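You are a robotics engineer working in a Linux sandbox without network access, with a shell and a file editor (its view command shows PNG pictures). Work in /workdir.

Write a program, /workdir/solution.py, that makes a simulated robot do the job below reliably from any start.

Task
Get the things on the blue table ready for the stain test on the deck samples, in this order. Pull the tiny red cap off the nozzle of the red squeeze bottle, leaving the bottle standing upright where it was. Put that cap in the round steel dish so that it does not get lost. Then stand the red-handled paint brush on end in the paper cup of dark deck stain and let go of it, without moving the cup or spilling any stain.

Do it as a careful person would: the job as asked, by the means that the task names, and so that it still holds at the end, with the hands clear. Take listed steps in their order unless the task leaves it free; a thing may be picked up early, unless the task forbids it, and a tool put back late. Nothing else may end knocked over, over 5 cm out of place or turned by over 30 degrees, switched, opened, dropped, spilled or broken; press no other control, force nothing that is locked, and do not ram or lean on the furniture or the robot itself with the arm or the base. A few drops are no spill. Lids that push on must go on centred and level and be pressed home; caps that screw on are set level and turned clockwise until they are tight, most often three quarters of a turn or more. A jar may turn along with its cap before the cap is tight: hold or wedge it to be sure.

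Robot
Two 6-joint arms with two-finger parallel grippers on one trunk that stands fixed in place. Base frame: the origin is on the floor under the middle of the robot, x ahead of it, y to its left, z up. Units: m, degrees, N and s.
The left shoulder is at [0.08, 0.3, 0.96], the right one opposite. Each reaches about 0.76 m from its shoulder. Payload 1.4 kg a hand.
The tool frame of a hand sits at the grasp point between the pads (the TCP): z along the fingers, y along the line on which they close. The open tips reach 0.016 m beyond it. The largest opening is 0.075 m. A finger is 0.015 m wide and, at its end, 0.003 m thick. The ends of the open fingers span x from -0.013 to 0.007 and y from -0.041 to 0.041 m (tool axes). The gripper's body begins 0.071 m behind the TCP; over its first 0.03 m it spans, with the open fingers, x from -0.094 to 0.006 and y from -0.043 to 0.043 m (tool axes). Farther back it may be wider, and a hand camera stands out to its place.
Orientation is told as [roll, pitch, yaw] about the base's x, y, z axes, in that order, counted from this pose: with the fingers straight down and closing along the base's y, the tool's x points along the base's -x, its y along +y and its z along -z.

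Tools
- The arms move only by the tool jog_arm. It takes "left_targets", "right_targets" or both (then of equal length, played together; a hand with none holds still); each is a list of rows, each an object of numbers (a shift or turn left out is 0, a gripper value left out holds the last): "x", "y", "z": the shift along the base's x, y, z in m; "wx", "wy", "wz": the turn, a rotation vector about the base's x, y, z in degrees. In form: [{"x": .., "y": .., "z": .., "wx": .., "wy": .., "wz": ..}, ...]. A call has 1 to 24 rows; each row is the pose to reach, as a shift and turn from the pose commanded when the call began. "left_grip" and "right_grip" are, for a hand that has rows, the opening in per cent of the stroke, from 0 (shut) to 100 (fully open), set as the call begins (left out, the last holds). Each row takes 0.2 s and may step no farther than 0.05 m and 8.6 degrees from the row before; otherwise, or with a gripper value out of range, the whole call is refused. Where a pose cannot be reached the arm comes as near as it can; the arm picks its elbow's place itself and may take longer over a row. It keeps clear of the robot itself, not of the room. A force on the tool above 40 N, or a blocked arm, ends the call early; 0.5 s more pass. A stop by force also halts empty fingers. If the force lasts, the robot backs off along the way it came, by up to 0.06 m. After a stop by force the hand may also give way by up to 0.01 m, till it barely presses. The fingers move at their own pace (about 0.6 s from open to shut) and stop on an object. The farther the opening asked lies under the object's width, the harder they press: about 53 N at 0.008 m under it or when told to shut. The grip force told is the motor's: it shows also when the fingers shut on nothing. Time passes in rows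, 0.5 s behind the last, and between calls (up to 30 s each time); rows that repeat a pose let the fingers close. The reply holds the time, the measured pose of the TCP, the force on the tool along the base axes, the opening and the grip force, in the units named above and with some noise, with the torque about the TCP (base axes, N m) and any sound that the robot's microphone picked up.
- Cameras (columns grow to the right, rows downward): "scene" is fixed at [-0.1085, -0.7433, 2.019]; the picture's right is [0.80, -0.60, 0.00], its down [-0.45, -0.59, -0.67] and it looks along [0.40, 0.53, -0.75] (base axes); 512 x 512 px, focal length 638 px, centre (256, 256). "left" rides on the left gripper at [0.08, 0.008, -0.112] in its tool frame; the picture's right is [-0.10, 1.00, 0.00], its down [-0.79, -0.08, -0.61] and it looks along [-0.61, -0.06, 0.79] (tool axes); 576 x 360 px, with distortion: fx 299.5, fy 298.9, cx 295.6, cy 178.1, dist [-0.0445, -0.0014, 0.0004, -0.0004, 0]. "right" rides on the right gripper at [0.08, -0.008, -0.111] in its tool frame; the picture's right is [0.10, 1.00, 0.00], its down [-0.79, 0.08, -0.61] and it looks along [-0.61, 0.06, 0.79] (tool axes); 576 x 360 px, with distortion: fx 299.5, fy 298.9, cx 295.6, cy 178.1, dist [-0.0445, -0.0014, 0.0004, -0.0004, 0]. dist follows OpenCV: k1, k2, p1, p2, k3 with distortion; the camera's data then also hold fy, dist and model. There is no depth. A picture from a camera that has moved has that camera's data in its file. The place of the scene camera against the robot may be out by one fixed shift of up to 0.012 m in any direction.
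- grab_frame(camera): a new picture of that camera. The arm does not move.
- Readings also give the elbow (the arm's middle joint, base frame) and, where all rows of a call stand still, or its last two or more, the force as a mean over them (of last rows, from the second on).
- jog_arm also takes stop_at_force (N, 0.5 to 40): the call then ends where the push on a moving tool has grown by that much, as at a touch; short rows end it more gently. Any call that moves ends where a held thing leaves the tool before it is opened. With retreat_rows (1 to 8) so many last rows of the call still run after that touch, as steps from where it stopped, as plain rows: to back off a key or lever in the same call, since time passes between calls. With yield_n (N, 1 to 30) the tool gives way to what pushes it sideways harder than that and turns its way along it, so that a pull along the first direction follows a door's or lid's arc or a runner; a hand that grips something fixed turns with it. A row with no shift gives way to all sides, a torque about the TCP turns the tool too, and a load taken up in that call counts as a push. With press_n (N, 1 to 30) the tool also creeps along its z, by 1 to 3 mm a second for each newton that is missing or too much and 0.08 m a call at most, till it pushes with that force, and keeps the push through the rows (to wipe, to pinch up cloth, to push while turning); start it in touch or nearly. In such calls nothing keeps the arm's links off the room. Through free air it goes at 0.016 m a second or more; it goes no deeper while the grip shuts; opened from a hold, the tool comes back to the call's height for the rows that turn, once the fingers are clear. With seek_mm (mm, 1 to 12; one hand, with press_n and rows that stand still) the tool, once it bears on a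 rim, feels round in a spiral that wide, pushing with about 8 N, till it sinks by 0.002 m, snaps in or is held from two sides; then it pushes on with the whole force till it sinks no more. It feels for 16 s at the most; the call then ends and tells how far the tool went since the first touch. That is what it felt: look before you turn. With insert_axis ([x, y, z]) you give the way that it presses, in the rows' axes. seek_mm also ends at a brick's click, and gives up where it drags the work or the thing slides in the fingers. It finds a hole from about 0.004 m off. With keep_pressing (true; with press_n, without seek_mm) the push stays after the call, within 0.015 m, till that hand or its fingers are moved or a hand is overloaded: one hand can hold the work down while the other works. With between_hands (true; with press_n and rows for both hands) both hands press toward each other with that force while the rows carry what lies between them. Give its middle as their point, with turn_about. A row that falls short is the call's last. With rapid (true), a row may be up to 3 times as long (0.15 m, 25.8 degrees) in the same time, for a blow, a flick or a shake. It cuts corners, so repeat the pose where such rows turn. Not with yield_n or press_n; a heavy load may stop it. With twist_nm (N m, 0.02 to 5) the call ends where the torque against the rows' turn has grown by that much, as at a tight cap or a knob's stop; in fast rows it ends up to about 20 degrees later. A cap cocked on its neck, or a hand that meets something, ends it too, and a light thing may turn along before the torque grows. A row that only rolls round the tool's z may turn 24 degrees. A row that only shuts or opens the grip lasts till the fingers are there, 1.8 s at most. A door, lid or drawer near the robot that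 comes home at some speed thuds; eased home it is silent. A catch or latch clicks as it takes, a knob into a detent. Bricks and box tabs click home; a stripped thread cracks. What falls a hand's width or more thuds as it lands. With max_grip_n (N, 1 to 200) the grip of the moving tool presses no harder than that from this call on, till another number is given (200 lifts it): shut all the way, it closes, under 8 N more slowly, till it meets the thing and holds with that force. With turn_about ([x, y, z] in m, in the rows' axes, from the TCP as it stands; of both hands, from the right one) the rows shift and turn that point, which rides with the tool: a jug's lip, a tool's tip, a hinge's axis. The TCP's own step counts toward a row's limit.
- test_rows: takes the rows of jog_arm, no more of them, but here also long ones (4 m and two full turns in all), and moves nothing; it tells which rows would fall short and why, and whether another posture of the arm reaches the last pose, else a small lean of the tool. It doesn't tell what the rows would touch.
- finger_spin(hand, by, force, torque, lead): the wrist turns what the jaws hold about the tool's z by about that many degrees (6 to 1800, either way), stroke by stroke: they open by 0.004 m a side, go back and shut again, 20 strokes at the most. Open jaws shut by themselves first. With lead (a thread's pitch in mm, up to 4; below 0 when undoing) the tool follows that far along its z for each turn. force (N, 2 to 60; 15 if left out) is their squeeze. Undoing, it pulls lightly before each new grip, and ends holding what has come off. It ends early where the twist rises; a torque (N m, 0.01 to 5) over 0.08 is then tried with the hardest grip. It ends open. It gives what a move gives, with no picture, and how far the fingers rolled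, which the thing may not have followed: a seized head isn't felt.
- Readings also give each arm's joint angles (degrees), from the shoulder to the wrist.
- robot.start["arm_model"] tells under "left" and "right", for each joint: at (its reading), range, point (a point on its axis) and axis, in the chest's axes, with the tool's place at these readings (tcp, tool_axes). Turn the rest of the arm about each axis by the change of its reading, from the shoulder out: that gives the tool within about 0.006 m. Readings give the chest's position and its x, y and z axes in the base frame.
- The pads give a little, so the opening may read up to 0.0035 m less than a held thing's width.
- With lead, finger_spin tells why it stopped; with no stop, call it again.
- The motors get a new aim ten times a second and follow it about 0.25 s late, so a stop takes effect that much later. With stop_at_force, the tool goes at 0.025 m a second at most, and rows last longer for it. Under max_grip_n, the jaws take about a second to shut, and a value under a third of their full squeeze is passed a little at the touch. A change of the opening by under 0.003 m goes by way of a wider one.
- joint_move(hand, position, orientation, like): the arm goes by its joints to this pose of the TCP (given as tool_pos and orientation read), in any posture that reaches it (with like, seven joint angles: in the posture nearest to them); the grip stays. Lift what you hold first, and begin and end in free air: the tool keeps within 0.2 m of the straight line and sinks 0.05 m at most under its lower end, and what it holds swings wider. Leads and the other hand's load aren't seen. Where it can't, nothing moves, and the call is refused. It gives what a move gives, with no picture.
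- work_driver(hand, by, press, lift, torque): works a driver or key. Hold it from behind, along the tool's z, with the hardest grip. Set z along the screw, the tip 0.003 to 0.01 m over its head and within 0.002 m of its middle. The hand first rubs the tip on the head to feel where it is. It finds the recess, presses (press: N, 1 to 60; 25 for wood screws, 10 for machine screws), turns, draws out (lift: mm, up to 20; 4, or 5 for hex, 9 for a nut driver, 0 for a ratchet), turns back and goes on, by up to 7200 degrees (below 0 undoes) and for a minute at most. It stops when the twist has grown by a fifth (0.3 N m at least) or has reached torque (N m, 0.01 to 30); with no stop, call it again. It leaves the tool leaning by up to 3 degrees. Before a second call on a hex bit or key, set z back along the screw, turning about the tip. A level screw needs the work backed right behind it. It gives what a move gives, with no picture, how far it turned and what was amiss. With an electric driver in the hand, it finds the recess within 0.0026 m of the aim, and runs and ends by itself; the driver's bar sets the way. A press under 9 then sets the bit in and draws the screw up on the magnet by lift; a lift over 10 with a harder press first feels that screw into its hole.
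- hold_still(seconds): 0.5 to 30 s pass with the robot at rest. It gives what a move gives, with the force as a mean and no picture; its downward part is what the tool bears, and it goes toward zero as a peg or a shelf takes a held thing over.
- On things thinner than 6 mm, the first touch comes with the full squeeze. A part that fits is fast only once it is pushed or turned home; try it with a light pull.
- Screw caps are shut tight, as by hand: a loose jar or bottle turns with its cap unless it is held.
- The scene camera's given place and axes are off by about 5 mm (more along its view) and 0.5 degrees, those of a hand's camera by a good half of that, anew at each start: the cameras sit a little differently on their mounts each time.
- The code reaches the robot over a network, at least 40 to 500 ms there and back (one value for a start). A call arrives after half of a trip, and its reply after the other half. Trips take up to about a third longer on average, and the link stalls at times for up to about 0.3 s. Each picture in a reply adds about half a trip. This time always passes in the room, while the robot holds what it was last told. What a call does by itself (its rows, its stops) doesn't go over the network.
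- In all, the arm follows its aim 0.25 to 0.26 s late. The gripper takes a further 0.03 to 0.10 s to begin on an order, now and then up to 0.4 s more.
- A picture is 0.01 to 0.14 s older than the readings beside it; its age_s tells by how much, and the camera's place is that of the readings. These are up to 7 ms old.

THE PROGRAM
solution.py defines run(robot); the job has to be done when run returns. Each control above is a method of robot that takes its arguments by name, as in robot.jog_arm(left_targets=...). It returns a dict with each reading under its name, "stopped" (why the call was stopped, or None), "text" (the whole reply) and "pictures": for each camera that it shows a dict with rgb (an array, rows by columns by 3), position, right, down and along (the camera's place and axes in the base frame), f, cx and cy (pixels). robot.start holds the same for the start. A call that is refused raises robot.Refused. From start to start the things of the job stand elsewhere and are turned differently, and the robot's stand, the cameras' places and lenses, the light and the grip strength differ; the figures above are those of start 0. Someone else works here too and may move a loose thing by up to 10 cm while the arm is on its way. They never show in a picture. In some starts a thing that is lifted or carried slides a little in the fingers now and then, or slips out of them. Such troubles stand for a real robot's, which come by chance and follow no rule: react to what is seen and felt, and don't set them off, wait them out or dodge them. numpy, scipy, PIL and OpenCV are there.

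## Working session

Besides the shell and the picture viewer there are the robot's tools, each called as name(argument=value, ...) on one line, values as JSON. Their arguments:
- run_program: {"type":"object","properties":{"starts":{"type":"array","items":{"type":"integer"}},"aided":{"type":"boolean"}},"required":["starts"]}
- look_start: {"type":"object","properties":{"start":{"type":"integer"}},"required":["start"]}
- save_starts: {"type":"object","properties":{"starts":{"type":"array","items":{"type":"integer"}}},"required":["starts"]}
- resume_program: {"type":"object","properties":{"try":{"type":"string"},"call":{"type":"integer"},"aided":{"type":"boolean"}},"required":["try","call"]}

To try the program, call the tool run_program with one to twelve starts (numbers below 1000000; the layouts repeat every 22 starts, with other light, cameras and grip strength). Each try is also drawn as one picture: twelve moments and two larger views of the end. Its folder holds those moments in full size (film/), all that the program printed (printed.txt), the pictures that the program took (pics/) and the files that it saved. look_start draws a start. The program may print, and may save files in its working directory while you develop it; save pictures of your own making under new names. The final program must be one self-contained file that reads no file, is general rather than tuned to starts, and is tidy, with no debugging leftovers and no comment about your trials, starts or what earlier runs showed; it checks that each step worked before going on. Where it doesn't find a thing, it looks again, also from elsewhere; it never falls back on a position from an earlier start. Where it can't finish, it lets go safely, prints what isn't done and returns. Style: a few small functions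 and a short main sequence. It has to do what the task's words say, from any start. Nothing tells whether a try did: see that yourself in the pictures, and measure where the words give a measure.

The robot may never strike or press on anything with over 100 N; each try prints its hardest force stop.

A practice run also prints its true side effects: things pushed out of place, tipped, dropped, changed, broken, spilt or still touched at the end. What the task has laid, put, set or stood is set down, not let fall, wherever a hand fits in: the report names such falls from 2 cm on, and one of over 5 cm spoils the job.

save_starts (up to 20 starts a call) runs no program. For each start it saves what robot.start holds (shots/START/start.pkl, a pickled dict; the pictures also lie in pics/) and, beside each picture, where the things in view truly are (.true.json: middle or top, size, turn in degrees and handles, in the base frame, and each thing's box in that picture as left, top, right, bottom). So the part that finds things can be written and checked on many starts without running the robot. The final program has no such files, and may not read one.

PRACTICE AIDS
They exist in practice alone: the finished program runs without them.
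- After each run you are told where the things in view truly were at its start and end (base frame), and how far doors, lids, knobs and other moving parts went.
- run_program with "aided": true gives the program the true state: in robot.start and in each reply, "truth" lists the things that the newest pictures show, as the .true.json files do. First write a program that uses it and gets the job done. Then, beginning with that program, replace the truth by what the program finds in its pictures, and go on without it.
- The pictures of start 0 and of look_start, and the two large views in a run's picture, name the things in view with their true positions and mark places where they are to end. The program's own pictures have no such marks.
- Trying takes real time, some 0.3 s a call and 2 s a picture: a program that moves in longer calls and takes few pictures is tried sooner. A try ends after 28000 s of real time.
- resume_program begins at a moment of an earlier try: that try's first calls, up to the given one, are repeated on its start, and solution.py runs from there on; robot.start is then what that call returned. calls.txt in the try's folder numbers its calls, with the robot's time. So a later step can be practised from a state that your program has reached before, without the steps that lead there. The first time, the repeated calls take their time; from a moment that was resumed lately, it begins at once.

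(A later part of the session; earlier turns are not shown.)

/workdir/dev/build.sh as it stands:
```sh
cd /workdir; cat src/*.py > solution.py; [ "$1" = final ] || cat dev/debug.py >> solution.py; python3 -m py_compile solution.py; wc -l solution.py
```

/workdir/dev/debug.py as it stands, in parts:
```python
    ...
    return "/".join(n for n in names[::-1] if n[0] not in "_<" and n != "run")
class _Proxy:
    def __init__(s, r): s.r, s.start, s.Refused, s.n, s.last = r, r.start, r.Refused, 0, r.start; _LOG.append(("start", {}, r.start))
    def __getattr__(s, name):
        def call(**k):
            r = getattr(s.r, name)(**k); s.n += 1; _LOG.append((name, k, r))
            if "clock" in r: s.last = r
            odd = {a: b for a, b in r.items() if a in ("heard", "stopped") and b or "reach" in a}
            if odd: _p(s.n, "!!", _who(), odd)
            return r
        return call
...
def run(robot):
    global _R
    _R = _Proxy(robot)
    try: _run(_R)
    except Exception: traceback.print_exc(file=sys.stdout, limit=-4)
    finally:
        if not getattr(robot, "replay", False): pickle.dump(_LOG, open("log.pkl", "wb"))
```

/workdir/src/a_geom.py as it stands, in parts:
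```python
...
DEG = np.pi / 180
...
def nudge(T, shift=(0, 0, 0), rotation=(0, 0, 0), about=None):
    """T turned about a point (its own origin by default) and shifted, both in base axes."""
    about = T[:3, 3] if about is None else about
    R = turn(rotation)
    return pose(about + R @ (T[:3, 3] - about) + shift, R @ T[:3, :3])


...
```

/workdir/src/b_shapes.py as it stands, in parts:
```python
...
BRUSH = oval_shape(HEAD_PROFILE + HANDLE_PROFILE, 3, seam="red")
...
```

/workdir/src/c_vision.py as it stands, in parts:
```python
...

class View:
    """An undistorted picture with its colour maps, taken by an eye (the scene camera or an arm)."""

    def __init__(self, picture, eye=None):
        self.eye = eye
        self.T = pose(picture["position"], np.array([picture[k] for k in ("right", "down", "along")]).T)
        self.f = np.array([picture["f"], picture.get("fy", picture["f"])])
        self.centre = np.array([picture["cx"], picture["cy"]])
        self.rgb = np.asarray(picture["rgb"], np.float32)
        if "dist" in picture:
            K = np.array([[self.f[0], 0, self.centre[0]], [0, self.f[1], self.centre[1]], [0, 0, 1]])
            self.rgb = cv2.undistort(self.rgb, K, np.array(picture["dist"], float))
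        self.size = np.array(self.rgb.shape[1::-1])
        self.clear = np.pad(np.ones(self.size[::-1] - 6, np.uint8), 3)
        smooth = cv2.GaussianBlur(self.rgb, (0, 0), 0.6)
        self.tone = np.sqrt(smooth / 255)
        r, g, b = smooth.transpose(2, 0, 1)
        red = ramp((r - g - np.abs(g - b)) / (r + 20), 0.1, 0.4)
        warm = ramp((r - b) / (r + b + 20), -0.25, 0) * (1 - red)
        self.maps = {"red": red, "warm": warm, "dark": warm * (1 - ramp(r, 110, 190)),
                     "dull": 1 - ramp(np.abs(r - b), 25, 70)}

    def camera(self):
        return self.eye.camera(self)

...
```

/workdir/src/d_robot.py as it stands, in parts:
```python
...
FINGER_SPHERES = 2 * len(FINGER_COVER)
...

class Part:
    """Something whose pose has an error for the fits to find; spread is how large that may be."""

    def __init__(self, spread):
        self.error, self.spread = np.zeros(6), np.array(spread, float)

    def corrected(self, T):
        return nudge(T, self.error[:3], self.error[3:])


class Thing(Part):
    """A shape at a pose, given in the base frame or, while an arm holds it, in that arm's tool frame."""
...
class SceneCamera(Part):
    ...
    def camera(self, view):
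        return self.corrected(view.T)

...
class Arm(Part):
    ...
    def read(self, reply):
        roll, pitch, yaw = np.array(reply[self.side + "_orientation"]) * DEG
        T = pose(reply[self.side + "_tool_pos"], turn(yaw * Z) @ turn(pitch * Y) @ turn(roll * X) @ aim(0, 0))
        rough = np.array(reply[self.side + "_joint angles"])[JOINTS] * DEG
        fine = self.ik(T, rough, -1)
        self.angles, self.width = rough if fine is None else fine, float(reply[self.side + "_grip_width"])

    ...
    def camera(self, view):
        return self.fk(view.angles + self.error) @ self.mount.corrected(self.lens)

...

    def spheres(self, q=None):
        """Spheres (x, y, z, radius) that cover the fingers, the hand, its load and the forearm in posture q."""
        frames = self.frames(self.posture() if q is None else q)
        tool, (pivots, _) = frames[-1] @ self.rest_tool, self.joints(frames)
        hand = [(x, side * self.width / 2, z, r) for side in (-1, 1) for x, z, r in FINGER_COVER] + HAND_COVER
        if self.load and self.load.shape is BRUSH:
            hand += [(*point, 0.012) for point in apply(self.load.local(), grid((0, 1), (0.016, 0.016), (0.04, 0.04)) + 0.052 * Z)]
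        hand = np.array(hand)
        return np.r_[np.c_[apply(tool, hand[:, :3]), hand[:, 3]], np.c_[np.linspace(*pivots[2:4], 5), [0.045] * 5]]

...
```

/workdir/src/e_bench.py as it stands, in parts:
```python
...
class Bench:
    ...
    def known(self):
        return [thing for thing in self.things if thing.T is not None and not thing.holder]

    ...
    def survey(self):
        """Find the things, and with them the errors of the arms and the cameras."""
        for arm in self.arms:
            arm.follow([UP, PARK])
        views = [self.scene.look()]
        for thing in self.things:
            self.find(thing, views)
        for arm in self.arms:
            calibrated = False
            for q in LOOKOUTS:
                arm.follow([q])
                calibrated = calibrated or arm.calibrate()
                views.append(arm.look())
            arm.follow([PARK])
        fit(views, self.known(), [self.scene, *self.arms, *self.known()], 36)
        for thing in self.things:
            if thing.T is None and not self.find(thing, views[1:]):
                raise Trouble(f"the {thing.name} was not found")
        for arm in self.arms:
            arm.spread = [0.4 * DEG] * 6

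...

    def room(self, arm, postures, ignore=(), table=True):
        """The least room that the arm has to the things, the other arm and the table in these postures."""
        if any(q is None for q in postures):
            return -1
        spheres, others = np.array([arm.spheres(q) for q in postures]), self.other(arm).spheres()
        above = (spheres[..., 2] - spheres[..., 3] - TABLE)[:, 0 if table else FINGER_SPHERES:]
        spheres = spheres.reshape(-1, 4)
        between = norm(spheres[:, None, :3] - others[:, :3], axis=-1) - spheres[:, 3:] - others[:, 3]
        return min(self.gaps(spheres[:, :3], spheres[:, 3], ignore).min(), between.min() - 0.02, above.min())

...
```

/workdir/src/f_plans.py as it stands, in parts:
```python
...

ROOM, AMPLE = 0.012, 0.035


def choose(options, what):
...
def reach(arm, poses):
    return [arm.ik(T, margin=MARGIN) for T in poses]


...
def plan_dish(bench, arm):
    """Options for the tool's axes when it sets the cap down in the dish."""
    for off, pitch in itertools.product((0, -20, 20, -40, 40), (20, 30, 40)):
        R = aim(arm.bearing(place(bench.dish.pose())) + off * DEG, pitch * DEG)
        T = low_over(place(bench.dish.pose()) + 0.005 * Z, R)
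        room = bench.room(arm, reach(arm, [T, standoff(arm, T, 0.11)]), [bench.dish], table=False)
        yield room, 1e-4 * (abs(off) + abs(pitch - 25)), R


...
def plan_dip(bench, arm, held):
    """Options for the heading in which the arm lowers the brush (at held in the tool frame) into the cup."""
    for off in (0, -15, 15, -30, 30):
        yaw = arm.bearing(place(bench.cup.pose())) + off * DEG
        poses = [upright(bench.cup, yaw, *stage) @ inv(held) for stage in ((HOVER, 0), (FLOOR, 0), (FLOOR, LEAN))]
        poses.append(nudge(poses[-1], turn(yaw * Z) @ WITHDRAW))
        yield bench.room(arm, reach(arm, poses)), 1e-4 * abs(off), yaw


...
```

```bash
cd /workdir; cat runs/008_start1/trace.txt; wc -l src/*
```

```text
3 survey/find ['bottle'] [[1.0]] d [[2.3, 0.0, 0.0]]
3 survey/find ['dish'] [[0.88]] d [[-4.5, 2.6, 0.0]]
3 survey/find ['cup'] [[1.0]] d [[-2.9, 0.7, 0.0]]
3 survey/find ['brush'] [[0.97]] d [[-1.0, 3.1, 0.0]]
5 survey/calibrate ['finger', 'finger'] [[0.79, 0.58]] d [[0.0, 0.0, 0.0], [0.0, 0.0, 0.0]] [-1.5 -3.2 -0. ]
8 survey/calibrate ['finger', 'finger'] [[0.74, 0.58]] d [[0.0, 0.0, 0.0], [0.0, 0.0, 0.0]] [-1.4 -3.2 -0.1]
11 survey/calibrate ['finger', 'finger'] [[0.89, 0.63]] d [[0.0, 0.0, 0.0], [0.0, 0.0, 0.0]] [-1.4 -3.2 -0.1]
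15 survey/calibrate ['finger', 'finger'] [[0.86, 0.86]] d [[0.0, 0.0, 0.0], [0.0, 0.0, 0.0]] [ 3.8  2.2 -4.7]
21 survey ['bottle', 'dish', 'cup', 'brush'] [[0.99, 0.88, 1.0, 0.97], [0.99, 0.0, 0.72, 0.99], [1.0, 0.55, 0.89, 0.99], [0.94, 0.0, 0.96, 0.99], [0.49, 0.86, 1.0, 0.93], [0.99, 0.0, 0.95, 0.93], [0.99, 0.89, 0.92, 0.9]] d [[15.9, -27.8, 0.0], [20.6, -17.7, 0.0], [-3.2, -24.3, 0.0], [9.2, -20.7, 0.0]] [ 2.4 -0.5 -0.7 -3.   1.7 -4.3] [-1.7  0.1 -0.8  3.6  1.8  0.7] [-21.9 -37.2  -0.5] [0.5862, 0.1502, 1.0284] [0.3801, 0.2288, 0.9406] [0.5079, -0.2356, 0.9604] [0.441, -0.005, 0.908]
22 pull_cap/refresh/locate ['bottle'] [[0.99]] d [[0.0, -0.2, 0.0]]
22 pull_cap/refresh/locate ['dish'] [[0.88]] d [[-0.2, -0.3, 0.0]]
22 pull_cap/refresh/locate ['cup'] [[1.0]] d [[0.1, 0.3, 0.0]]
22 pull_cap/refresh/locate ['brush'] [[0.97]] d [[-0.3, -0.2, 0.0]]
23 pull_cap left grip 0.045 0.0448 0.1
26 pull_cap/watch/locate ['bottle'] [[0.97], [0.99]] d [[-0.0, 0.0, 0.0]] [ 2.6 -0.2 -0.5 -3.   1.4 -4. ]
27 pull_cap left calls 1 miss [ 0.7 -0.4 -0.6] [-0.2  0.3  0.2] F [1.7, -0.1, 3.4] t 50.1 w 0.0448
29 pull_cap/watch/locate ['bottle'] [[0.92], [0.99]] d [[0.1, -0.1, 0.0]] [ 2.9 -0.7 -0.1 -2.6  1.2 -3.6]
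30 pull_cap left calls 1 miss [ 0.2 -0.3  1.6] [-0.2  0.1 -0.2] F [-0.1, 0.0, 1.7] t 53.3 w 0.0448
32 pull_cap/watch/locate ['bottle'] [[0.97], [0.99]] d [[0.0, -0.1, 0.0]] [ 3.  -1.   0.3 -2.5  1.2 -3.3]
36 pull_cap left calls 4 miss [ 0.8 -0.2 -3.8] [ 0.3  0.5 -0. ] F [0.1, 0.6, -2.3] t 58.8 w 0.0448
38 pull_cap/watch/locate ['bottle'] [[0.91], [0.93]] d [[-0.0, 0.0, 0.0]] [ 3.  -0.9  0.4 -2.8  1.2 -3.4]
39 pull_cap left calls 1 miss [ 1.3 -0.6 -0.3] [ 0.  -0.2 -0.1] F [5.2, -0.9, -0.2] t 61.0 w 0.0448
40 pull_cap/take_hold left grip 0 0.0071 55.0
41 !! pull_cap/move/move/follow/jog {'heard': 'pop'}
41 pull_cap left calls 1 miss [ 0.7 -0.4 -0.6] [-0.1 -0.2  0. ] F [-0.2, 0.6, -3.3] t 68.0 w 0.0071
42 pull_cap left calls 1 miss [ 1.1  0.7 10.7] [-0.2 -1.2 -0. ] F [4.0, -0.4, 2.6] t 70.6 w 0.0071
43 pull_cap left calls 1 miss [-0.1  0.7 -5.6] [ 0.2  0.7 -0.1] F [1.5, 0.3, -2.0] t 73.3 w 0.0071
45 pull_cap/watch/locate ['bottle'] [[0.95], [1.0]] d [[-0.2, 0.2, 0.0]] [ 2.6 -0.7  0.1 -3.3  1.6 -3.8]
46 put_cap_in_dish/refresh/locate ['bottle'] [[1.0]] d [[0.0, -0.0, 0.0]]
46 put_cap_in_dish/refresh/locate ['dish'] [[0.87]] d [[0.0, -0.0, 0.0]]
46 put_cap_in_dish/refresh/locate ['cup'] [[1.0]] d [[-0.0, 0.0, 0.0]]
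46 put_cap_in_dish/refresh/locate ['brush'] [[0.95]] d [[0.0, 0.0, 0.0]]
49 put_cap_in_dish/watch/locate ['dish'] [[0.97], [0.86]] d [[0.2, 0.1, 0.0]] [ 3.1 -0.9  0.4 -3.4  2.2 -4.1]
50 put_cap_in_dish left calls 1 miss [0.2 0.6 3.2] [ 0.1 -0.4  0.3] F [2.4, -0.6, 2.2] t 81.9 w 0.0071
54 put_cap_in_dish left calls 4 miss [ 4.2 -0.7  8.2] [-0.2 -1.2 -0.3] F [-1.9, 1.3, 20.2] t 87.4 w 0.0071
55 put_cap_in_dish/let_go left grip 0.03 0.0298 0.1
56 put_cap_in_dish left calls 1 miss [-18.6  -5.  -41.9] [-0.2  7.1 -0.9] F [-1.5, 1.2, -3.6] t 91.8 w 0.0302
58 put_cap_in_dish/watch/locate ['dish'] [[1.0], [0.87]] d [[-0.6, -1.0, 0.0]] [ 3.  -1.2  0.8 -3.8  2.3 -4.1]
60 stand_brush/refresh/locate ['bottle'] [[1.0]] d [[-0.0, -0.0, 0.0]]
60 stand_brush/refresh/locate ['dish'] [[0.86]] d [[-0.4, 0.4, 0.0]]
60 stand_brush/refresh/locate ['cup'] [[1.0]] d [[0.0, -0.0, 0.0]]
60 stand_brush/refresh/locate ['brush'] [[0.97]] d [[-0.0, -0.0, 0.0]]
61 stand_brush/pick_brush right grip 0.06 0.0602 0.0
65 stand_brush/pick_brush/watch/locate ['brush'] [[1.0], [0.97]] d [[-0.1, -0.1, 0.0]] [-1.7  0.7 -0.8  3.1  1.8  0.9]
66 stand_brush/pick_brush right calls 1 miss [-1.7 -1.2  0.6] [-0.5 -0.1 -0. ] F [-6.9, -7.6, -2.6] t 109.6 w 0.0602
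68 stand_brush/pick_brush/watch/locate ['brush'] [[0.96], [0.97]] d [[0.1, 0.0, 0.0]] [-1.7  0.9 -0.8  2.9  1.3  0.8]
69 stand_brush/pick_brush right calls 1 miss [1.7 1.6 1. ] [ 0.2 -0.3  0. ] F [0.7, 1.2, 1.4] t 112.2 w 0.0602
71 stand_brush/pick_brush/watch/locate ['brush'] [[0.93], [0.97]] d [[0.4, -0.3, 0.0]] [-1.7  1.  -0.9  2.8  1.   0.9]
75 stand_brush/pick_brush right calls 4 miss [-1.  -1.  -2.3] [-0.3  0.2  0.2] F [-5.1, -6.0, -2.9] t 117.6 w 0.0602
76 stand_brush/pick_brush/take_hold right grip 0 0.0237 55.2
78 stand_brush/refresh/locate ['bottle'] [[1.0]] d [[0.3, 0.2, 0.0]]
78 stand_brush/refresh/locate ['dish'] [[0.86]] d [[0.2, 0.2, 0.0]]
78 stand_brush/refresh/locate ['cup'] [[1.0]] d [[-0.0, 0.0, 0.0]]
78 TROUBLE stand_brush/choose no way to reach the cup
   69 src/a_geom.py
   64 src/b_shapes.py
  211 src/c_vision.py
  194 src/d_robot.py
  125 src/e_bench.py
  125 src/f_plans.py
  128 src/g_steps.py
  916 total
```

View /workdir/runs/008_start1/film.png

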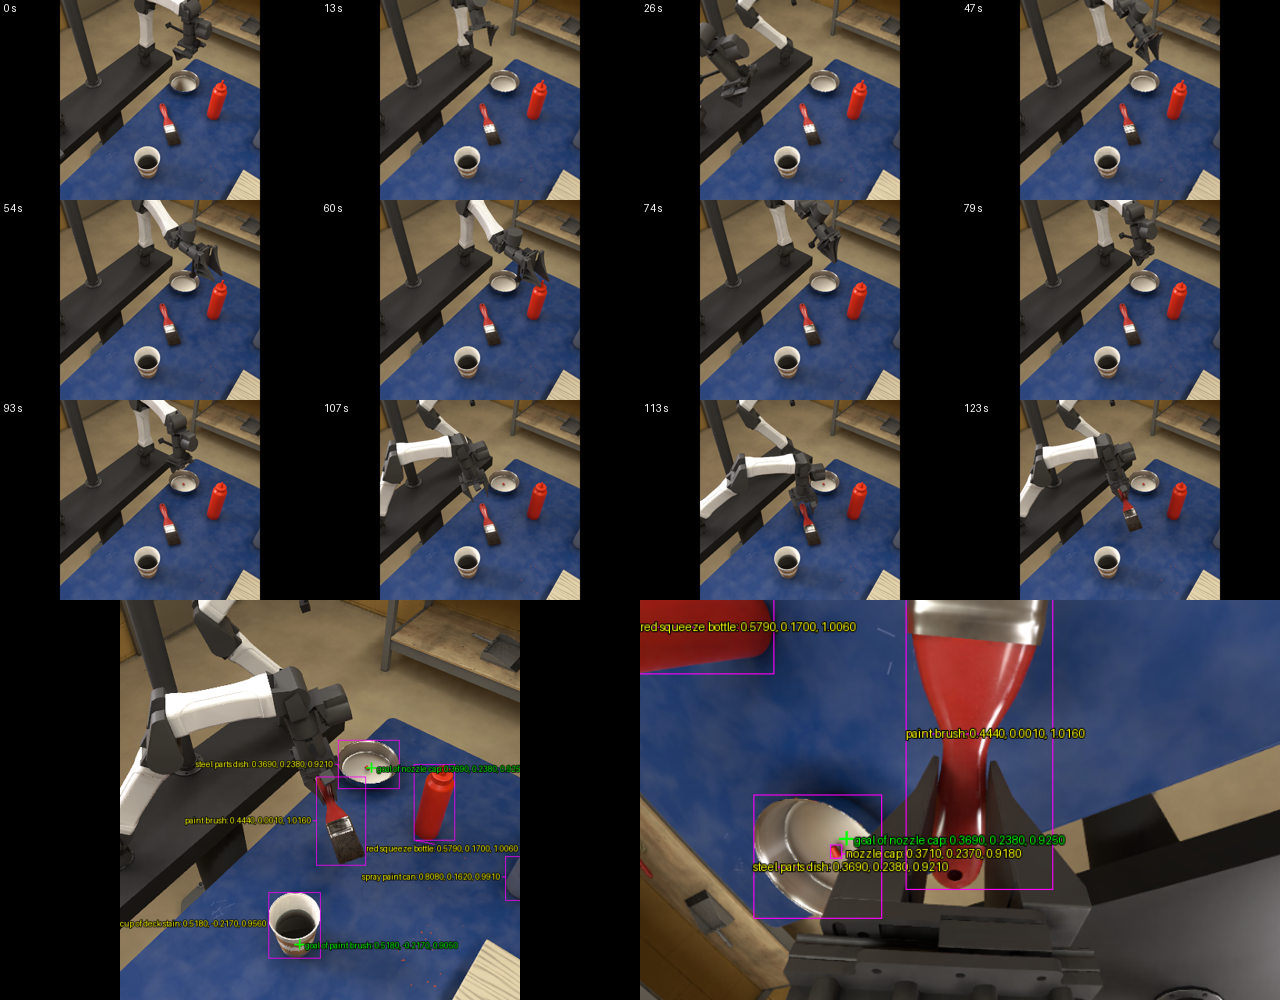

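```bash
cd /workdir; cat > dev/steps.py <<'E'
import pickle,sys,numpy as np
np.set_printoptions(precision=1,suppress=True,linewidth=200)
L=pickle.load(open(sys.argv[1]+'/log.pkl','rb')); a,b=map(int,sys.argv[2:4])
last=L[0][2]; off={'left':np.zeros(3),'right':np.zeros(3)}
for n,(name,k,r) in enumerate(L):
    if name!='jog_arm': continue
    side='left' if 'left_targets' in k else 'right'; rows=k[side+'_targets']; c=np.array([rows[-1][x] for x in 'xyz'])*1000; w=np.array([rows[-1]['w'+x] for x in 'xyz'])
    d=(np.array(r[side+'_tool_pos'])-last[side+'_tool_pos'])*1000; off[side]+=c-d
    if a<=n<=b: print(n,side[0],len(rows),'cmd',c,w,'got',d,'off',off[side],'dq',(np.array(r[side+'_joint angles'])-last[side+'_joint angles'])[[0,1,3,4,5,6]],'F',r[side+'_force'])
    last=r
E
python3 dev/steps.py runs/008_start1 23 78
```

```text
Traceback (most recent call last):
  File "/workdir/dev/steps.py", line 3, in <module>
    L=pickle.load(open(sys.argv[1]+'/log.pkl','rb')); a,b=map(int,sys.argv[2:4])
                  ~~~~^^^^^^^^^^^^^^^^^^^^^^^^^^^^^
FileNotFoundError: [Errno 2] No such file or directory: 'runs/008_start1/log.pkl'
```

```bash
cd /workdir; ls -la runs/008_start1 runs/007_start1; head -c 1500 runs/008_start1/calls.txt; cat runs/008_start1/printed.txt
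```

```text
runs/007_start1:
total 12236
drwxr-xr-x  4 agent agent     4096 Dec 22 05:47 .
drwxr-xr-x 10 agent agent     4096 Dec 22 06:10 ..
-rw-r--r--  1 agent agent      611 Jan  1  1970 calls.txt
drwxr-xr-x  2 agent agent     4096 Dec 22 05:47 film
-rw-r--r--  1 agent agent  1006469 Jan  1  1970 film.png
-rw-r--r--  1 agent agent 11486555 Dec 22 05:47 log.pkl
drwxr-xr-x  2 agent agent     4096 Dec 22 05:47 pics
-rw-r--r--  1 agent agent     2355 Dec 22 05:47 printed.txt
-rw-r--r--  1 agent agent     5152 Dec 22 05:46 solution.py

runs/008_start1:
total 1160
drwxr-xr-x  4 agent agent    4096 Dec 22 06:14 .
drwxr-xr-x 10 agent agent    4096 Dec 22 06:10 ..
-rw-r--r--  1 agent agent    1514 Jan  1  1970 calls.txt
drwxr-xr-x  2 agent agent    4096 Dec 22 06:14 film
-rw-r--r--  1 agent agent 1106204 Jan  1  1970 film.png
drwxr-xr-x  2 agent agent    4096 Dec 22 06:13 pics
-rw-r--r--  1 agent agent     482 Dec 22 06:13 printed.txt
-rw-r--r--  1 agent agent   43741 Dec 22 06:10 solution.py
-rw-r--r--  1 agent agent    4998 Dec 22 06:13 trace.txt
1 3.5 s jog_arm
2 7.3 s jog_arm
3 7.6 s grab_frame
4 12.7 s jog_arm
5 13.0 s grab_frame
6 13.8 s grab_frame
7 15.5 s jog_arm
8 15.8 s grab_frame
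9 16.5 s grab_frame
10 18.7 s jog_arm
11 19.1 s grab_frame
12 19.8 s grab_frame
13 23.3 s jog_arm
14 26.4 s jog_arm
15 26.7 s grab_frame
16 27.3 s grab_frame
17 29.2 s jog_arm
18 29.5 s grab_frame
19 31.6 s jog_arm
20 32.0 s grab_frame
21 35.3 s jog_arm
22 40.2 s grab_frame
23 43.4 s jog_arm
24 46.8 s jog_arm
25 47.3 s grab_frame
26 47.8 s grab_frame
27 50.1 s jog_arm
28 50.4 s grab_frame
29 50.9 s grab_frame
30 53.3 s jog_arm
31 53.6 s grab_frame
32 54.1 s grab_frame
33 55.8 s jog_arm
34 56.8 s jog_arm
35 57.8 s jog_arm
36 58.8 s jog_arm
37 59.1 s grab_frame
38 59.6 s grab_frame
39 61.0 s jog_arm
40 62.8 s jog_arm
41 68.0 s jog_arm
42 70.6 s jog_arm
43 73.3 s jog_arm
44 73.6 s grab_frame
45 74.1 s grab_frame
46 74.7 s grab_frame
47 78.2 s jog_arm
48 78.5 s grab_frame
49 79.0 s grab_frame
50 81.9 s jog_arm
51 83.5 s jog_arm
52 84.7 s jog_arm
53 85.9 s jog_arm
54 87.4 s jog_arm
55 89.2 s jog_arm
56 91.8 s jog_arm
57 92.1 s grab_frame
58 92.6 s grab_frame
59 96.3 s jog_arm
60 96.6 s grab_frame
61 99.3 s jog_arm
62 105.0 s jog_arm
63 106.4 s jog_arm
64 106.7 s grab_frame
65 107.2 s grab_frame
66 109.6 s jog_arm
67 109.9 s grab_frame
68 110.3 s grab_frame
69 112.2 s jog_arm
70 112.5 s grab_frame
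71 113.0 s grab_frame
72 114.5 s jog_arm
73 115.6 s jog_arm
74 116.6 s jog_arm
75 117.6 s jog_arm
76 119.4 s jog_arm
77 122.4 s jog_arm
78 122.7trouble at 78 no way to reach the cup
Traceback (most recent call last):
  File "solution.py", line 957, in run
    try: _run(_R)
         ~~~~^^^^
  File "solution.py", line 916, in run
    stand_brush(bench)
    ~~~~~~~~~~~^^^^^^^
  File "solution.py", line 891, in stand_brush
    yaw = choose(plan_dip(bench, arm, bench.brush.local()), "the cup")
  File "solution.py", line 673, in choose
    raise Trouble(f"no way to reach {what}")
<run_path>.Trouble: no way to reach the cup
```

```bash
cd /workdir; cat > dev/ed.py <<'E'
def sub(f,*pairs):
    p='/workdir/src/'+f if not f.startswith('dev') else '/workdir/'+f
    s=open(p).read()
    for a,b in zip(pairs[::2],pairs[1::2]):
        assert a in s,(f,a)
        s=s.replace(a,b)
    open(p,'w').write(s)
def between(f,a,b,new):
    p='/workdir/src/'+f; s=open(p).read(); i=s.index(a); j=s.index(b,i) if b else len(s)
    open(p,'w').write(s[:i]+new+s[j:])
E
python3 - <<'E'
exec(open('/workdir/dev/ed.py').read())
part='''class Part:
    """Something whose pose has an error for the fits to find; spread is how large that may be."""

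    def __init__(self, spread):
        self.error, self.spread = np.zeros(6), np.array(spread, float)

    def corrected(self, T):
        return nudge(T, self.error[:3], self.error[3:])


'''
sub('d_robot.py',part,'',"def spheres(self, q=None):","def spheres(self, q=None, loaded=True):","if self.load and self.load.shape is BRUSH:","if loaded and self.load and self.load.shape is BRUSH:")
sub('c_vision.py',"class View:",part+"class View(Part):","        self.eye = eye\n","        super().__init__([0.0007] * 3 + [0.1 * DEG] * 3)\n        self.eye = eye\n","return self.eye.camera(self)","return self.corrected(self.eye.camera(self))")
sub('e_bench.py',"[self.scene, *self.arms, *self.known()], 36)","[self.scene, *self.arms, *self.known(), *views[1:]], 36)",
"ignore=(), table=True):","ignore=(), at_work=False):",
'in these postures."""','in these postures.\n\n        At work, the fingers may touch the table and the load is left out.\n        """',
"arm.spheres(q) for q","arm.spheres(q, not at_work) for q","0 if table else FINGER_SPHERES:]","FINGER_SPHERES * at_work:]")
sub('f_plans.py',"table=False","at_work=True","yield bench.room(arm, reach(arm, poses)), 1e-4","yield bench.room(arm, reach(arm, poses), at_work=True), 1e-4","+ 0.005 * Z, R)","+ DISH_FLOOR * Z, R)","ROOM, AMPLE = 0.012, 0.035\n","ROOM, AMPLE = 0.012, 0.035\nDISH_FLOOR = 0.017\n")
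sub('g_steps.py',"+ 0.005 * Z, R)","+ DISH_FLOOR * Z, R)")
sub('dev/debug.py','_LOG.append((name, k, r))','_LOG.append((name, k, _bare(r)))','_LOG.append(("start", {}, r.start))','_LOG.append(("start", {}, _bare(r.start)))',"class _Proxy:",'''def _bare(r): return dict(r, pictures={c: {a: b for a, b in p.items() if a != "rgb"} for c, p in r.get("pictures", {}).items()})
class _Proxy:''')
E
sh dev/build.sh
```

```text
966 solution.py
```

run_program(starts=[1,3])

```text
start 1: the program ran to its end; ended at 109 s after 65 calls; force stops 0; side effects: none; picture: runs/009_start1/film.png
truly, at the start (base frame, m): red squeeze bottle middle [0.579, 0.17, 1.006], turned -95.0 degrees; nozzle cap middle [0.579, 0.17, 1.119], turned -95.0 degrees; steel parts dish middle [0.37, 0.238, 0.921], turned -93.0 degrees; paint brush middle [0.447, 0.004, 0.908], turned -38.0 degrees; cup of deck stain middle [0.518, -0.217, 0.956], turned -170.0 degrees
truly, at the end (base frame, m): red squeeze bottle middle [0.579, 0.169, 1.006], turned -95.0 degrees; nozzle cap middle [0.386, 0.234, 0.918], turned -102.0 degrees; steel parts dish middle [0.37, 0.238, 0.921], turned -93.0 degrees; paint brush middle [0.473, -0.055, 0.908], turned -34.0 degrees; stain cup top [0.518, -0.217, 0.905], turned -170.0 degrees; cup of deck stain middle [0.518, -0.217, 0.956], turned -170.0 degrees; spray paint can middle [0.808, 0.162, 0.991], turned -165.0 degrees
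truly, parts that move: drill chuck turns from 0 (shut) to 360 (open) degrees: 0 at the start, 0 to 0 on the way, 0 at the end; drill clutch ring turns from 0 (shut) to 330 (open) degrees: 210 at the start, 210 to 210 on the way, 210 at the end; drill direction switch slides from 0 (shut) to 6 (open) mm: 0 at the start, 0 to 0 on the way, 0 at the end; drill trigger slides from 0 (shut) to 8 (open) mm: -0 at the start, -0 to -0 on the way, -0 at the end
trouble at 65 the brush has been moved
Traceback (most recent call last):
  File "solution.py", line 921, in run
    stand_brush(bench)
    ~~~~~~~~~~~^^^^^^^
  File "solution.py", line 894, in stand_brush
    pick_brush(bench, arm, tilt)
    ~~~~~~~~~~^^^^^^^^^^^^^^^^^^
  File "solution.py", line 857, in pick_brush
    bench.watch(bench.brush, arm)
    ~~~~~~~~~~~^^^^^^^^^^^^^^^^^^
  File "solution.py", line 600, in watch
    raise Trouble(f"the {thing.name} has been moved")
<run_path>.Trouble: the brush has been moved

start 3: the program ran to its end; ended at 174 s after 107 calls; force stops 0; side effects: none; picture: runs/009_start3/film.png
truly, at the start (base frame, m): red squeeze bottle middle [0.665, 0.147, 1.006], turned -76.0 degrees; steel parts dish middle [0.512, 0.15, 0.921], turned -69.0 degrees; paint brush middle [0.403, -0.072, 0.908], turned -114.0 degrees; stain cup top [0.552, -0.142, 0.905], turned 77.0 degrees
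truly, at the end (base frame, m): red squeeze bottle middle [0.647, 0.151, 1.006], turned -76.0 degrees; steel parts dish middle [0.512, 0.15, 0.921], turned -69.0 degrees; paint brush middle [0.578, -0.131, 1.01], turned -159.0 degrees; stain cup top [0.551, -0.141, 0.905], turned 77.0 degrees
truly, parts that move: drill chuck turns from 0 (shut) to 360 (open) degrees: 0 at the start, 0 to 0 on the way, 0 at the end; drill clutch ring turns from 0 (shut) to 330 (open) degrees: 210 at the start, 210 to 210 on the way, 210 at the end; drill direction switch slides from 0 (shut) to 6 (open) mm: 0 at the start, 0 to 0 on the way, 0 at the end; drill trigger slides from 0 (shut) to 8 (open) mm: -0 at the start, -0 to -0 on the way, -0 at the end
```

```bash
cd /workdir; grep -v refresh runs/009_start3/trace.txt; grep survey runs/009_start1/trace.txt | tail -1;  python3 dev/steps.py runs/009_start3 23 108
```

```text
3 survey/find ['bottle'] [[1.0]] d [[-2.2, -2.2, 0.0]]
3 survey/find ['dish'] [[1.0]] d [[-0.6, -1.2, 0.0]]
3 survey/find ['cup'] [[1.0]] d [[0.1, 1.3, 0.0]]
3 survey/find ['brush'] [[0.93]] d [[1.4, 1.2, 0.0]]
5 survey/calibrate ['finger', 'finger'] [[0.85, 0.85]] d [[0.0, 0.0, 0.0], [0.0, 0.0, 0.0]] [2.2 1.5 0.8]
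13 survey/calibrate ['finger', 'finger'] [[0.76, 0.85]] d [[0.0, 0.0, 0.0], [0.0, 0.0, 0.0]] [-2.4  1.7  0.6]
19 survey ['bottle', 'dish', 'cup', 'brush'] [[1.0, 1.0, 1.0, 0.93], [0.63, 1.0, 0.87, 0.93], [0.9, 1.0, 0.82, 0.99], [0.83, 1.0, 0.82, 0.93], [0.99, 1.0, 0.98, 0.96], [0.99, 1.0, 0.95, 0.95], [1.0, 1.0, 0.91, 0.88]] d [[8.6, -6.1, 0.0], [9.7, -1.8, 0.0], [2.9, -3.3, 0.0], [5.7, 0.1, 0.0]] [ 0.6 -1.3  0.5 -3.1  0.7  1.5] [-1.  -0.2  0.  -0.4 -0.1  2. ] [-0.5  3.3 -6.9] [0.6764, 0.1397, 1.0284] [0.5232, 0.145, 0.9406] [0.559, -0.148, 0.9604] [0.4144, -0.0689, 0.908]
21 pull_cap left grip 0.045 0.0451 0.1
24 pull_cap/watch/locate ['bottle'] [[0.97], [1.0]] d [[-0.1, -0.0, 0.0]] [ 0.6 -1.   0.7 -3.   0.6  1.5]
26 pull_cap left calls 2 miss [ 0.7 -0.1  1. ] [-0.1 -0.3 -0.3] F [2.4, -0.1, 3.0] t 51.7 w 0.0451
28 pull_cap/watch/locate ['bottle'] [[0.95], [1.0]] d [[0.2, 0.1, 0.0]] [ 0.7 -1.   0.8 -2.9  0.6  1.8]
29 pull_cap left calls 1 miss [-1.9 -1.   2.9] [-0.2  0.2 -0.1] F [-1.6, 0.6, 1.3] t 54.8 w 0.0451
31 pull_cap/watch/locate ['bottle'] [[0.98], [0.94]] d [[-0.5, -0.7, 0.0]] [ 0.8 -0.8  0.8 -3.   0.5  1.9]
32 pull_cap left calls 1 miss [-1.6 -0.7 -0.7] [-0.1 -0.6 -0.1] F [-6.3, 0.9, -2.2] t 57.3 w 0.0451
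34 pull_cap/watch/locate ['bottle'] [[0.89], [0.79]] d [[-0.1, -0.2, 0.0]] [ 0.9 -0.8  0.9 -3.1  0.5  1.9]
35 pull_cap left calls 1 miss [-0.9 -1.1  0.1] [-0.  -0.1  0.1] F [-6.2, 0.7, -2.0] t 59.4 w 0.0451
36 pull_cap/take_hold left grip 0 0.0072 51.4
37 !! pull_cap/move/move/follow/jog {'heard': 'pop'}
37 pull_cap left calls 1 miss [  3.7  -1.3 -20.8] [0.7 2.6 0. ] F [1.1, 0.9, -0.9] t 66.4 w 0.007
38 pull_cap left calls 1 miss [ 2.3 -0.9 15.9] [-0.3 -2.7 -0. ] F [7.1, -1.0, 2.7] t 68.4 w 0.007
39 pull_cap left calls 1 miss [-0.2  0.3 -1. ] [0.4 0.2 0. ] F [5.1, -0.4, 2.6] t 71.0 w 0.007
41 pull_cap/watch/locate ['bottle'] [[0.96], [1.0]] d [[-17.6, 5.1, 0.0]] [ 0.7 -1.   0.7 -3.2  0.8  1.6]
45 put_cap_in_dish/watch/locate ['dish'] [[0.97], [1.0]] d [[0.3, 0.0, 0.0]] [ 0.8 -0.7  0.8 -3.4  1.   1.5]
47 put_cap_in_dish left calls 2 miss [ 0.2 -1.8 -0.8] [-0.3  0.1 -0.1] F [1.0, -0.1, 2.6] t 80.5 w 0.007
48 put_cap_in_dish left calls 1 miss [-0.6 -0.6 -2.1] [-0.1  0.6  0. ] F [1.5, -0.1, 2.5] t 81.9 w 0.007
49 put_cap_in_dish/let_go left grip 0.03 0.03 0.0
50 put_cap_in_dish left calls 1 miss [ -0.3   0.  -11.8] [0.3 1.7 0. ] F [-0.1, 0.2, -1.0] t 86.5 w 0.03
52 put_cap_in_dish/watch/locate ['dish'] [[1.0], [0.93]] d [[0.7, -0.0, 0.0]] [ 1.  -0.7  1.  -3.6  0.9  1.5]
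55 stand_brush/pick_brush right grip 0.06 0.0601 0.1
58 stand_brush/pick_brush/watch/locate ['brush'] [[0.98], [0.8]] d [[-0.3, -0.2, 0.0]] [-1.3  0.1  0.2 -0.6 -0.2  1.9]
60 stand_brush/pick_brush right calls 2 miss [ 1.3  1.1 -2.4] [-0.2  0.5  0.2] F [3.4, 2.4, 2.0] t 103.6 w 0.0601
62 stand_brush/pick_brush/watch/locate ['brush'] [[0.95], [0.72]] d [[0.0, 0.8, 0.0]] [-1.4  0.3  0.4 -1.2 -0.7  1.8]
64 stand_brush/pick_brush right calls 2 miss [-0.3  0.8 -0.6] [-0.1  0.3 -0.3] F [-9.8, -7.4, -3.2] t 107.3 w 0.0601
66 stand_brush/pick_brush/watch/locate ['brush'] [[0.96], [0.83]] d [[0.8, 0.6, 0.0]] [-1.5  0.2  0.4 -1.5 -1.1  1.8]
70 stand_brush/pick_brush right calls 4 miss [-0.8 -0.9 -1.7] [-0.2  0.4  0.1] F [-5.2, -3.5, -3.0] t 112.6 w 0.0599
71 stand_brush/pick_brush/take_hold right grip 0 0.0237 51.3
79 stand_brush/measure_dip ['brush', 'cup'] [[0.48, 0.81], [0.69, 0.95], [0.68, 0.0]] d [[1.6, 4.9, -0.7], [0.1, -0.1, 0.0]] [ 0.9 -0.7  0.9 -3.6  1.1  1.5] [-1.1  0.7  0.  -1.5 -1.2  1.9] (array([ 0.5, -0.4,  1.7]), array([ 0.2, -0.4, -0.1]))
80 stand_brush right calls 1 miss [ 0.  -0.3 -0.5] [ 0.1  0.  -0.2] F [1.1, 1.2, 3.2] t 135.9 w 0.0237
83 stand_brush/measure_dip ['brush', 'cup'] [[0.66, 0.86], [0.66, 0.91], [0.65, 0.0]] d [[1.5, 0.8, -0.4], [0.2, 0.2, 0.0]] [ 0.9 -0.6  0.9 -3.6  1.   1.8] [-1.1  0.8 -0.  -1.6 -1.1  2.1] (array([ 0.3, -0.4,  2.2]), array([ 0.9, -0.1, -0.2]))
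84 stand_brush right calls 1 miss [0.1 1.3 0.5] [ 0.2 -0.2 -0.2] F [-0.1, 0.7, 1.4] t 140.1 w 0.0237
87 stand_brush/measure_dip ['brush', 'cup'] [[0.68, 0.86], [0.7, 0.76], [0.64, 0.0]] d [[2.2, 1.1, 0.4], [0.4, 0.2, 0.0]] [ 0.8 -0.6  0.9 -3.6  1.   1.9] [-1.1  0.7  0.7 -1.4 -1.1  2.1] (array([-5.2, -1.1,  9.7]), array([-1.3, -1.2, -0.3]))
88 stand_brush right calls 1 miss [ 1.7 -0.8  0.4] [0.1 0.1 0.3] F [-2.7, -2.0, 1.3] t 144.6 w 0.0237
91 stand_brush/measure_dip ['brush', 'cup'] [[0.75, 0.84], [0.7, 0.73], [0.62, 0.15]] d [[1.0, -2.0, -1.4], [-0.3, -0.2, 0.0]] [ 0.8 -0.5  0.9 -3.8  1.   2.1] [-1.3  0.7  0.9 -1.6 -1.   2.3] (array([-5.6, -1.7,  9.9]), array([-3.5, -0.9, -0.3]))
93 stand_brush right calls 2 miss [-0.   1.1  0.8] [ 0.1 -0.4 -0.1] F [-0.7, -1.2, 1.6] t 150.2 w 0.0238
96 stand_brush/measure_dip ['brush', 'cup'] [[0.78, 0.83], [0.71, 0.74], [0.37, 0.62]] d [[-0.7, -1.2, 1.4], [-0.5, -0.1, 0.0]] [ 1.  -0.6  0.9 -3.7  1.2  1.7] [-1.3  0.4  0.5 -1.4 -0.9  2.3] (array([-1.2, -3.3, 10. ]), array([-1. , -1.7, -1. ]))
98 stand_brush right calls 2 miss [-0.4 -0.8 -0.3] [-0.3 -0.1 -0.4] F [-2.5, -1.4, 0.5] t 155.3 w 0.0238
99 stand_brush right calls 1 miss [-0.2 -0.5 -1. ] [ 0.1 -0.2  0.1] F [-4.0, -1.2, -0.8] t 158.2 w 0.0238
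102 stand_brush/measure_dip ['brush', 'cup'] [[0.5, 0.86], [0.54, 0.67], [0.22, 0.53]] d [[-1.2, 1.0, 1.8], [-0.3, 0.4, 0.0]] [ 0.9 -0.6  1.  -3.7  1.1  1.7] [-1.2  0.2  0.5 -1.4 -0.9  2. ] (array([-1.9, -2.8,  5.5]), array([-2.3, -0.2, -0.7]))
103 stand_brush/let_go right grip 0.075 0.075 0.1
104 stand_brush right calls 1 miss [4.1 2.6 0.5] [ 0.1 -0.2  0.1] F [3.2, 0.1, 0.6] t 164.5 w 0.075
19 survey ['bottle', 'dish', 'cup', 'brush'] [[1.0, 0.87, 1.0, 0.97], [0.99, 0.0, 0.69, 0.99], [1.0, 0.64, 0.9, 0.99], [0.93, 0.0, 0.96, 1.0], [0.5, 0.91, 1.0, 0.92], [0.99, 0.0, 0.95, 0.91], [1.0, 0.91, 0.91, 0.92]] d [[14.1, -16.7, 0.0], [17.8, -11.9, 0.0], [3.5, -12.6, 0.0], [11.2, -11.9, 0.0]] [ 2.6 -1.4  0.5 -3.4  2.7 -3. ] [-0.   1.  -0.5  2.2  2.4  1.3] [-11.4 -17.1  -1.8] [0.5844, 0.1613, 1.0284] [0.3773, 0.2346, 0.9406] [0.5146, -0.2238, 0.9604] [0.4431, 0.0038, 0.908]Traceback (most recent call last):
  File "/workdir/dev/steps.py", line 3, in <module>
    L=pickle.load(open(sys.argv[1]+'/log.pkl','rb')); a,b=map(int,sys.argv[2:4])
                  ~~~~^^^^^^^^^^^^^^^^^^^^^^^^^^^^^
FileNotFoundError: [Errno 2] No such file or directory: 'runs/009_start3/log.pkl'
```

View /workdir/runs/009_start3/film.png

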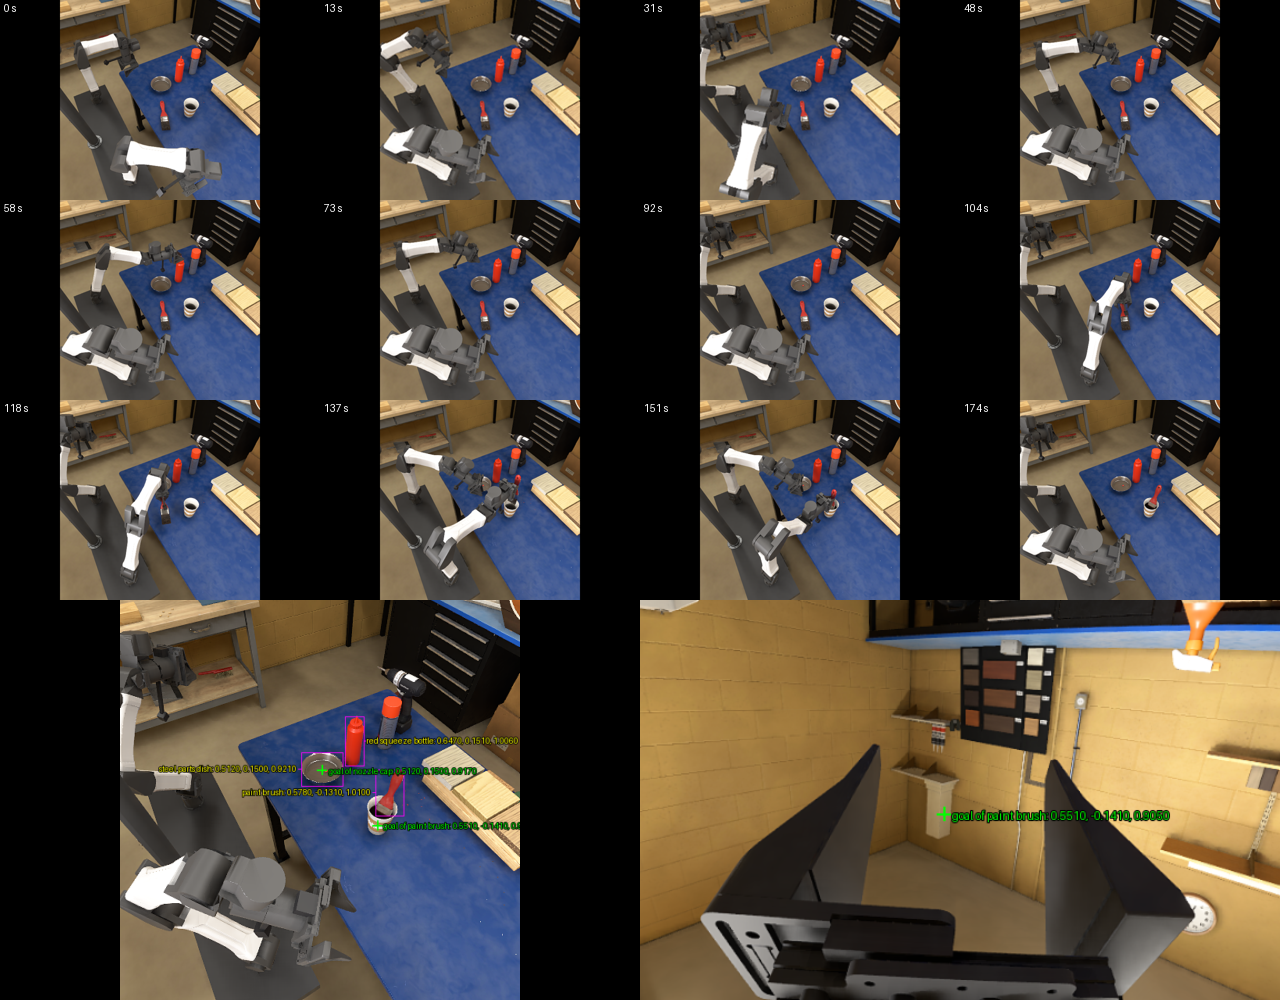

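```bash
cd /workdir; sed -i 's/if not getattr(robot, "replay", False): pickle/if type(robot).__name__ != "Replay": pickle/' dev/debug.py; cat > dev/e4.py <<'E'
def run(robot):
    r=robot.start
    for k in range(16):
        r=robot.jog_arm(left_targets=[{'z':.002},{'z':.004}])
        g=robot.grab_frame(camera='scene'); g2=robot.grab_frame(camera='left')
        t=[(t['name'][:3],t['centre'],t.get('tilt')) for t in g2['truth'] if t['name'][:3] in('red','noz')]
        print(k,r['left_tool_pos'],r['left_orientation'],r['left_force'],r['left_grip_width'],r.get('heard',''),t)
E
cp dev/e4.py solution.py
```

```text
(no output)
```

resume_program(try="runs/009_start3", call=36, aided=true)

```text
start 3: the program ran to its end; ended at 95 s after 48 calls; force stops 0; side effects: ketchup/cap is still touched; picture: runs/010_start3/film.png
truly, at the start (base frame, m): red squeeze bottle middle [0.665, 0.147, 1.006], turned -76.0 degrees; steel parts dish middle [0.512, 0.15, 0.921], turned -69.0 degrees; paint brush middle [0.403, -0.072, 0.908], turned -114.0 degrees; stain cup top [0.552, -0.142, 0.905], turned 77.0 degrees
truly, at the end (base frame, m): red squeeze bottle middle [0.656, 0.149, 1.006], turned -76.0 degrees; nozzle cap middle [0.668, 0.145, 1.17], turned -76.0 degrees; steel parts dish middle [0.512, 0.15, 0.921], turned -69.0 degrees; paint brush middle [0.403, -0.072, 0.908], turned -114.0 degrees; red can cap middle [0.808, 0.162, 1.082], turned -165.0 degrees; spray paint can middle [0.808, 0.162, 0.991], turned -165.0 degrees; drill clutch ring middle [0.917, 0.256, 1.108], turned to 210.0 degrees (shut 0.0, open 330.0); drill chuck middle [0.909, 0.295, 1.108], turned to 0.0 degrees (shut 0.0, open 360.0); cordless drill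 middle [0.926, 0.212, 1.044], turned -78.0 degrees; black battery pack middle [0.923, 0.229, 0.925], turned -78.0 degrees; cup of deck stain middle [0.552, -0.142, 0.956], turned 77.0 degrees; plastic deck sample middle [0.877, -0.112, 0.988], turned -89.0 degrees
truly, parts that move: drill chuck turns from 0 (shut) to 360 (open) degrees: 0 at the start, 0 to 0 on the way, 0 at the end; drill clutch ring turns from 0 (shut) to 330 (open) degrees: 210 at the start, 210 to 210 on the way, 210 at the end; drill direction switch slides from 0 (shut) to 6 (open) mm: 0 at the start, 0 to 0 on the way, 0 at the end; drill trigger slides from 0 (shut) to 8 (open) mm: -0 at the start, -0 to -0 on the way, -0 at the end
1.1075] [22.4, -85.0, -36.5] [-5.9, 0.9, -2.6] 0.0069  [('red', [0.665, 0.146, 1.007], 0), ('noz', [0.666, 0.146, 1.119], 2), ('red', [0.808, 0.162, 1.082], 0)]
3 [0.6739, 0.1484, 1.1077] [20.8, -84.6, -34.9] [-6.5, 1.3, -4.2] 0.0069  [('red', [0.665, 0.146, 1.007], 0), ('noz', [0.666, 0.146, 1.119], 2), ('red', [0.808, 0.162, 1.082], 0)]
4 [0.6735, 0.1488, 1.1083] [18.7, -84.1, -32.8] [-5.0, 0.8, -3.3] 0.0069  [('red', [0.665, 0.146, 1.007], 0), ('noz', [0.665, 0.146, 1.119], 2), ('red', [0.808, 0.162, 1.082], 0)]
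5 [0.6736, 0.1482, 1.1085] [17.0, -83.5, -31.2] [-11.6, 3.3, -5.1] 0.0071  [('red', [0.665, 0.146, 1.007], 0), ('noz', [0.665, 0.146, 1.119], 2), ('red', [0.808, 0.162, 1.082], 0)]
6 [0.673, 0.1482, 1.1093] [15.6, -82.9, -29.7] [-3.8, 0.7, -4.3] 0.007  [('red', [0.665, 0.146, 1.007], 0), ('noz', [0.665, 0.146, 1.119], 2), ('red', [0.808, 0.162, 1.082], 0)]
7 [0.6728, 0.1492, 1.1097] [14.3, -82.3, -28.4] [-6.2, 1.6, -4.5] 0.007  [('red', [0.664, 0.147, 1.007], 0), ('noz', [0.665, 0.147, 1.119], 2), ('red', [0.808, 0.162, 1.082], 0)]
8 [0.6722, 0.1496, 1.1102] [13.2, -81.7, -27.3] [-5.5, 1.7, -3.9] 0.0071  [('red', [0.662, 0.147, 1.007], 1), ('noz', [0.664, 0.147, 1.119], 3), ('red', [0.808, 0.162, 1.082], 0)]
9 [0.6723, 0.1493, 1.1109] [12.5, -81.2, -26.6] [-7.8, 1.9, -6.0] 0.0071  [('red', [0.661, 0.147, 1.007], 1), ('noz', [0.664, 0.147, 1.12], 3), ('red', [0.808, 0.162, 1.082], 0)]
10 [0.672, 0.1492, 1.1114] [11.8, -80.7, -26.0] [-6.1, 1.2, -6.0] 0.0071  [('red', [0.66, 0.148, 1.007], 2), ('noz', [0.664, 0.147, 1.12], 4), ('red', [0.808, 0.162, 1.082], 0)]
11 [0.6759, 0.1478, 1.1342] [17.9, -83.8, -32.1] [0.0, 0.2, -1.3] 0.0071 pop [('red', [0.656, 0.149, 1.006], 0), ('noz', [0.668, 0.146, 1.144], 0), ('red', [0.808, 0.162, 1.082], 0)]
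12 [0.6767, 0.1482, 1.1401] [20.2, -84.4, -34.3] [-1.1, 0.3, -1.4] 0.0071  [('red', [0.656, 0.149, 1.006], 0), ('noz', [0.668, 0.145, 1.15], 0), ('red', [0.808, 0.162, 1.082], 0)]
13 [0.6775, 0.1478, 1.1512] [24.9, -85.4, -39.0] [-1.2, 1.3, -3.2] 0.0071  [('red', [0.656, 0.149, 1.006], 0), ('noz', [0.669, 0.145, 1.161], 1), ('red', [0.808, 0.162, 1.082], 0)]
14 [0.6771, 0.1478, 1.1553] [25.1, -85.5, -39.2] [-2.2, 1.2, -2.6] 0.0071  [('red', [0.656, 0.149, 1.006], 0), ('noz', [0.669, 0.145, 1.165], 1), ('red', [0.808, 0.162, 1.082], 0)]
15 [0.6768, 0.1479, 1.16] [25.5, -85.5, -39.6] [-3.2, -0.4, -2.2] 0.0071  [('red', [0.656, 0.149, 1.006], 0), ('noz', [0.668, 0.145, 1.17], 2), ('red', [0.808, 0.162, 1.082], 0)]
```

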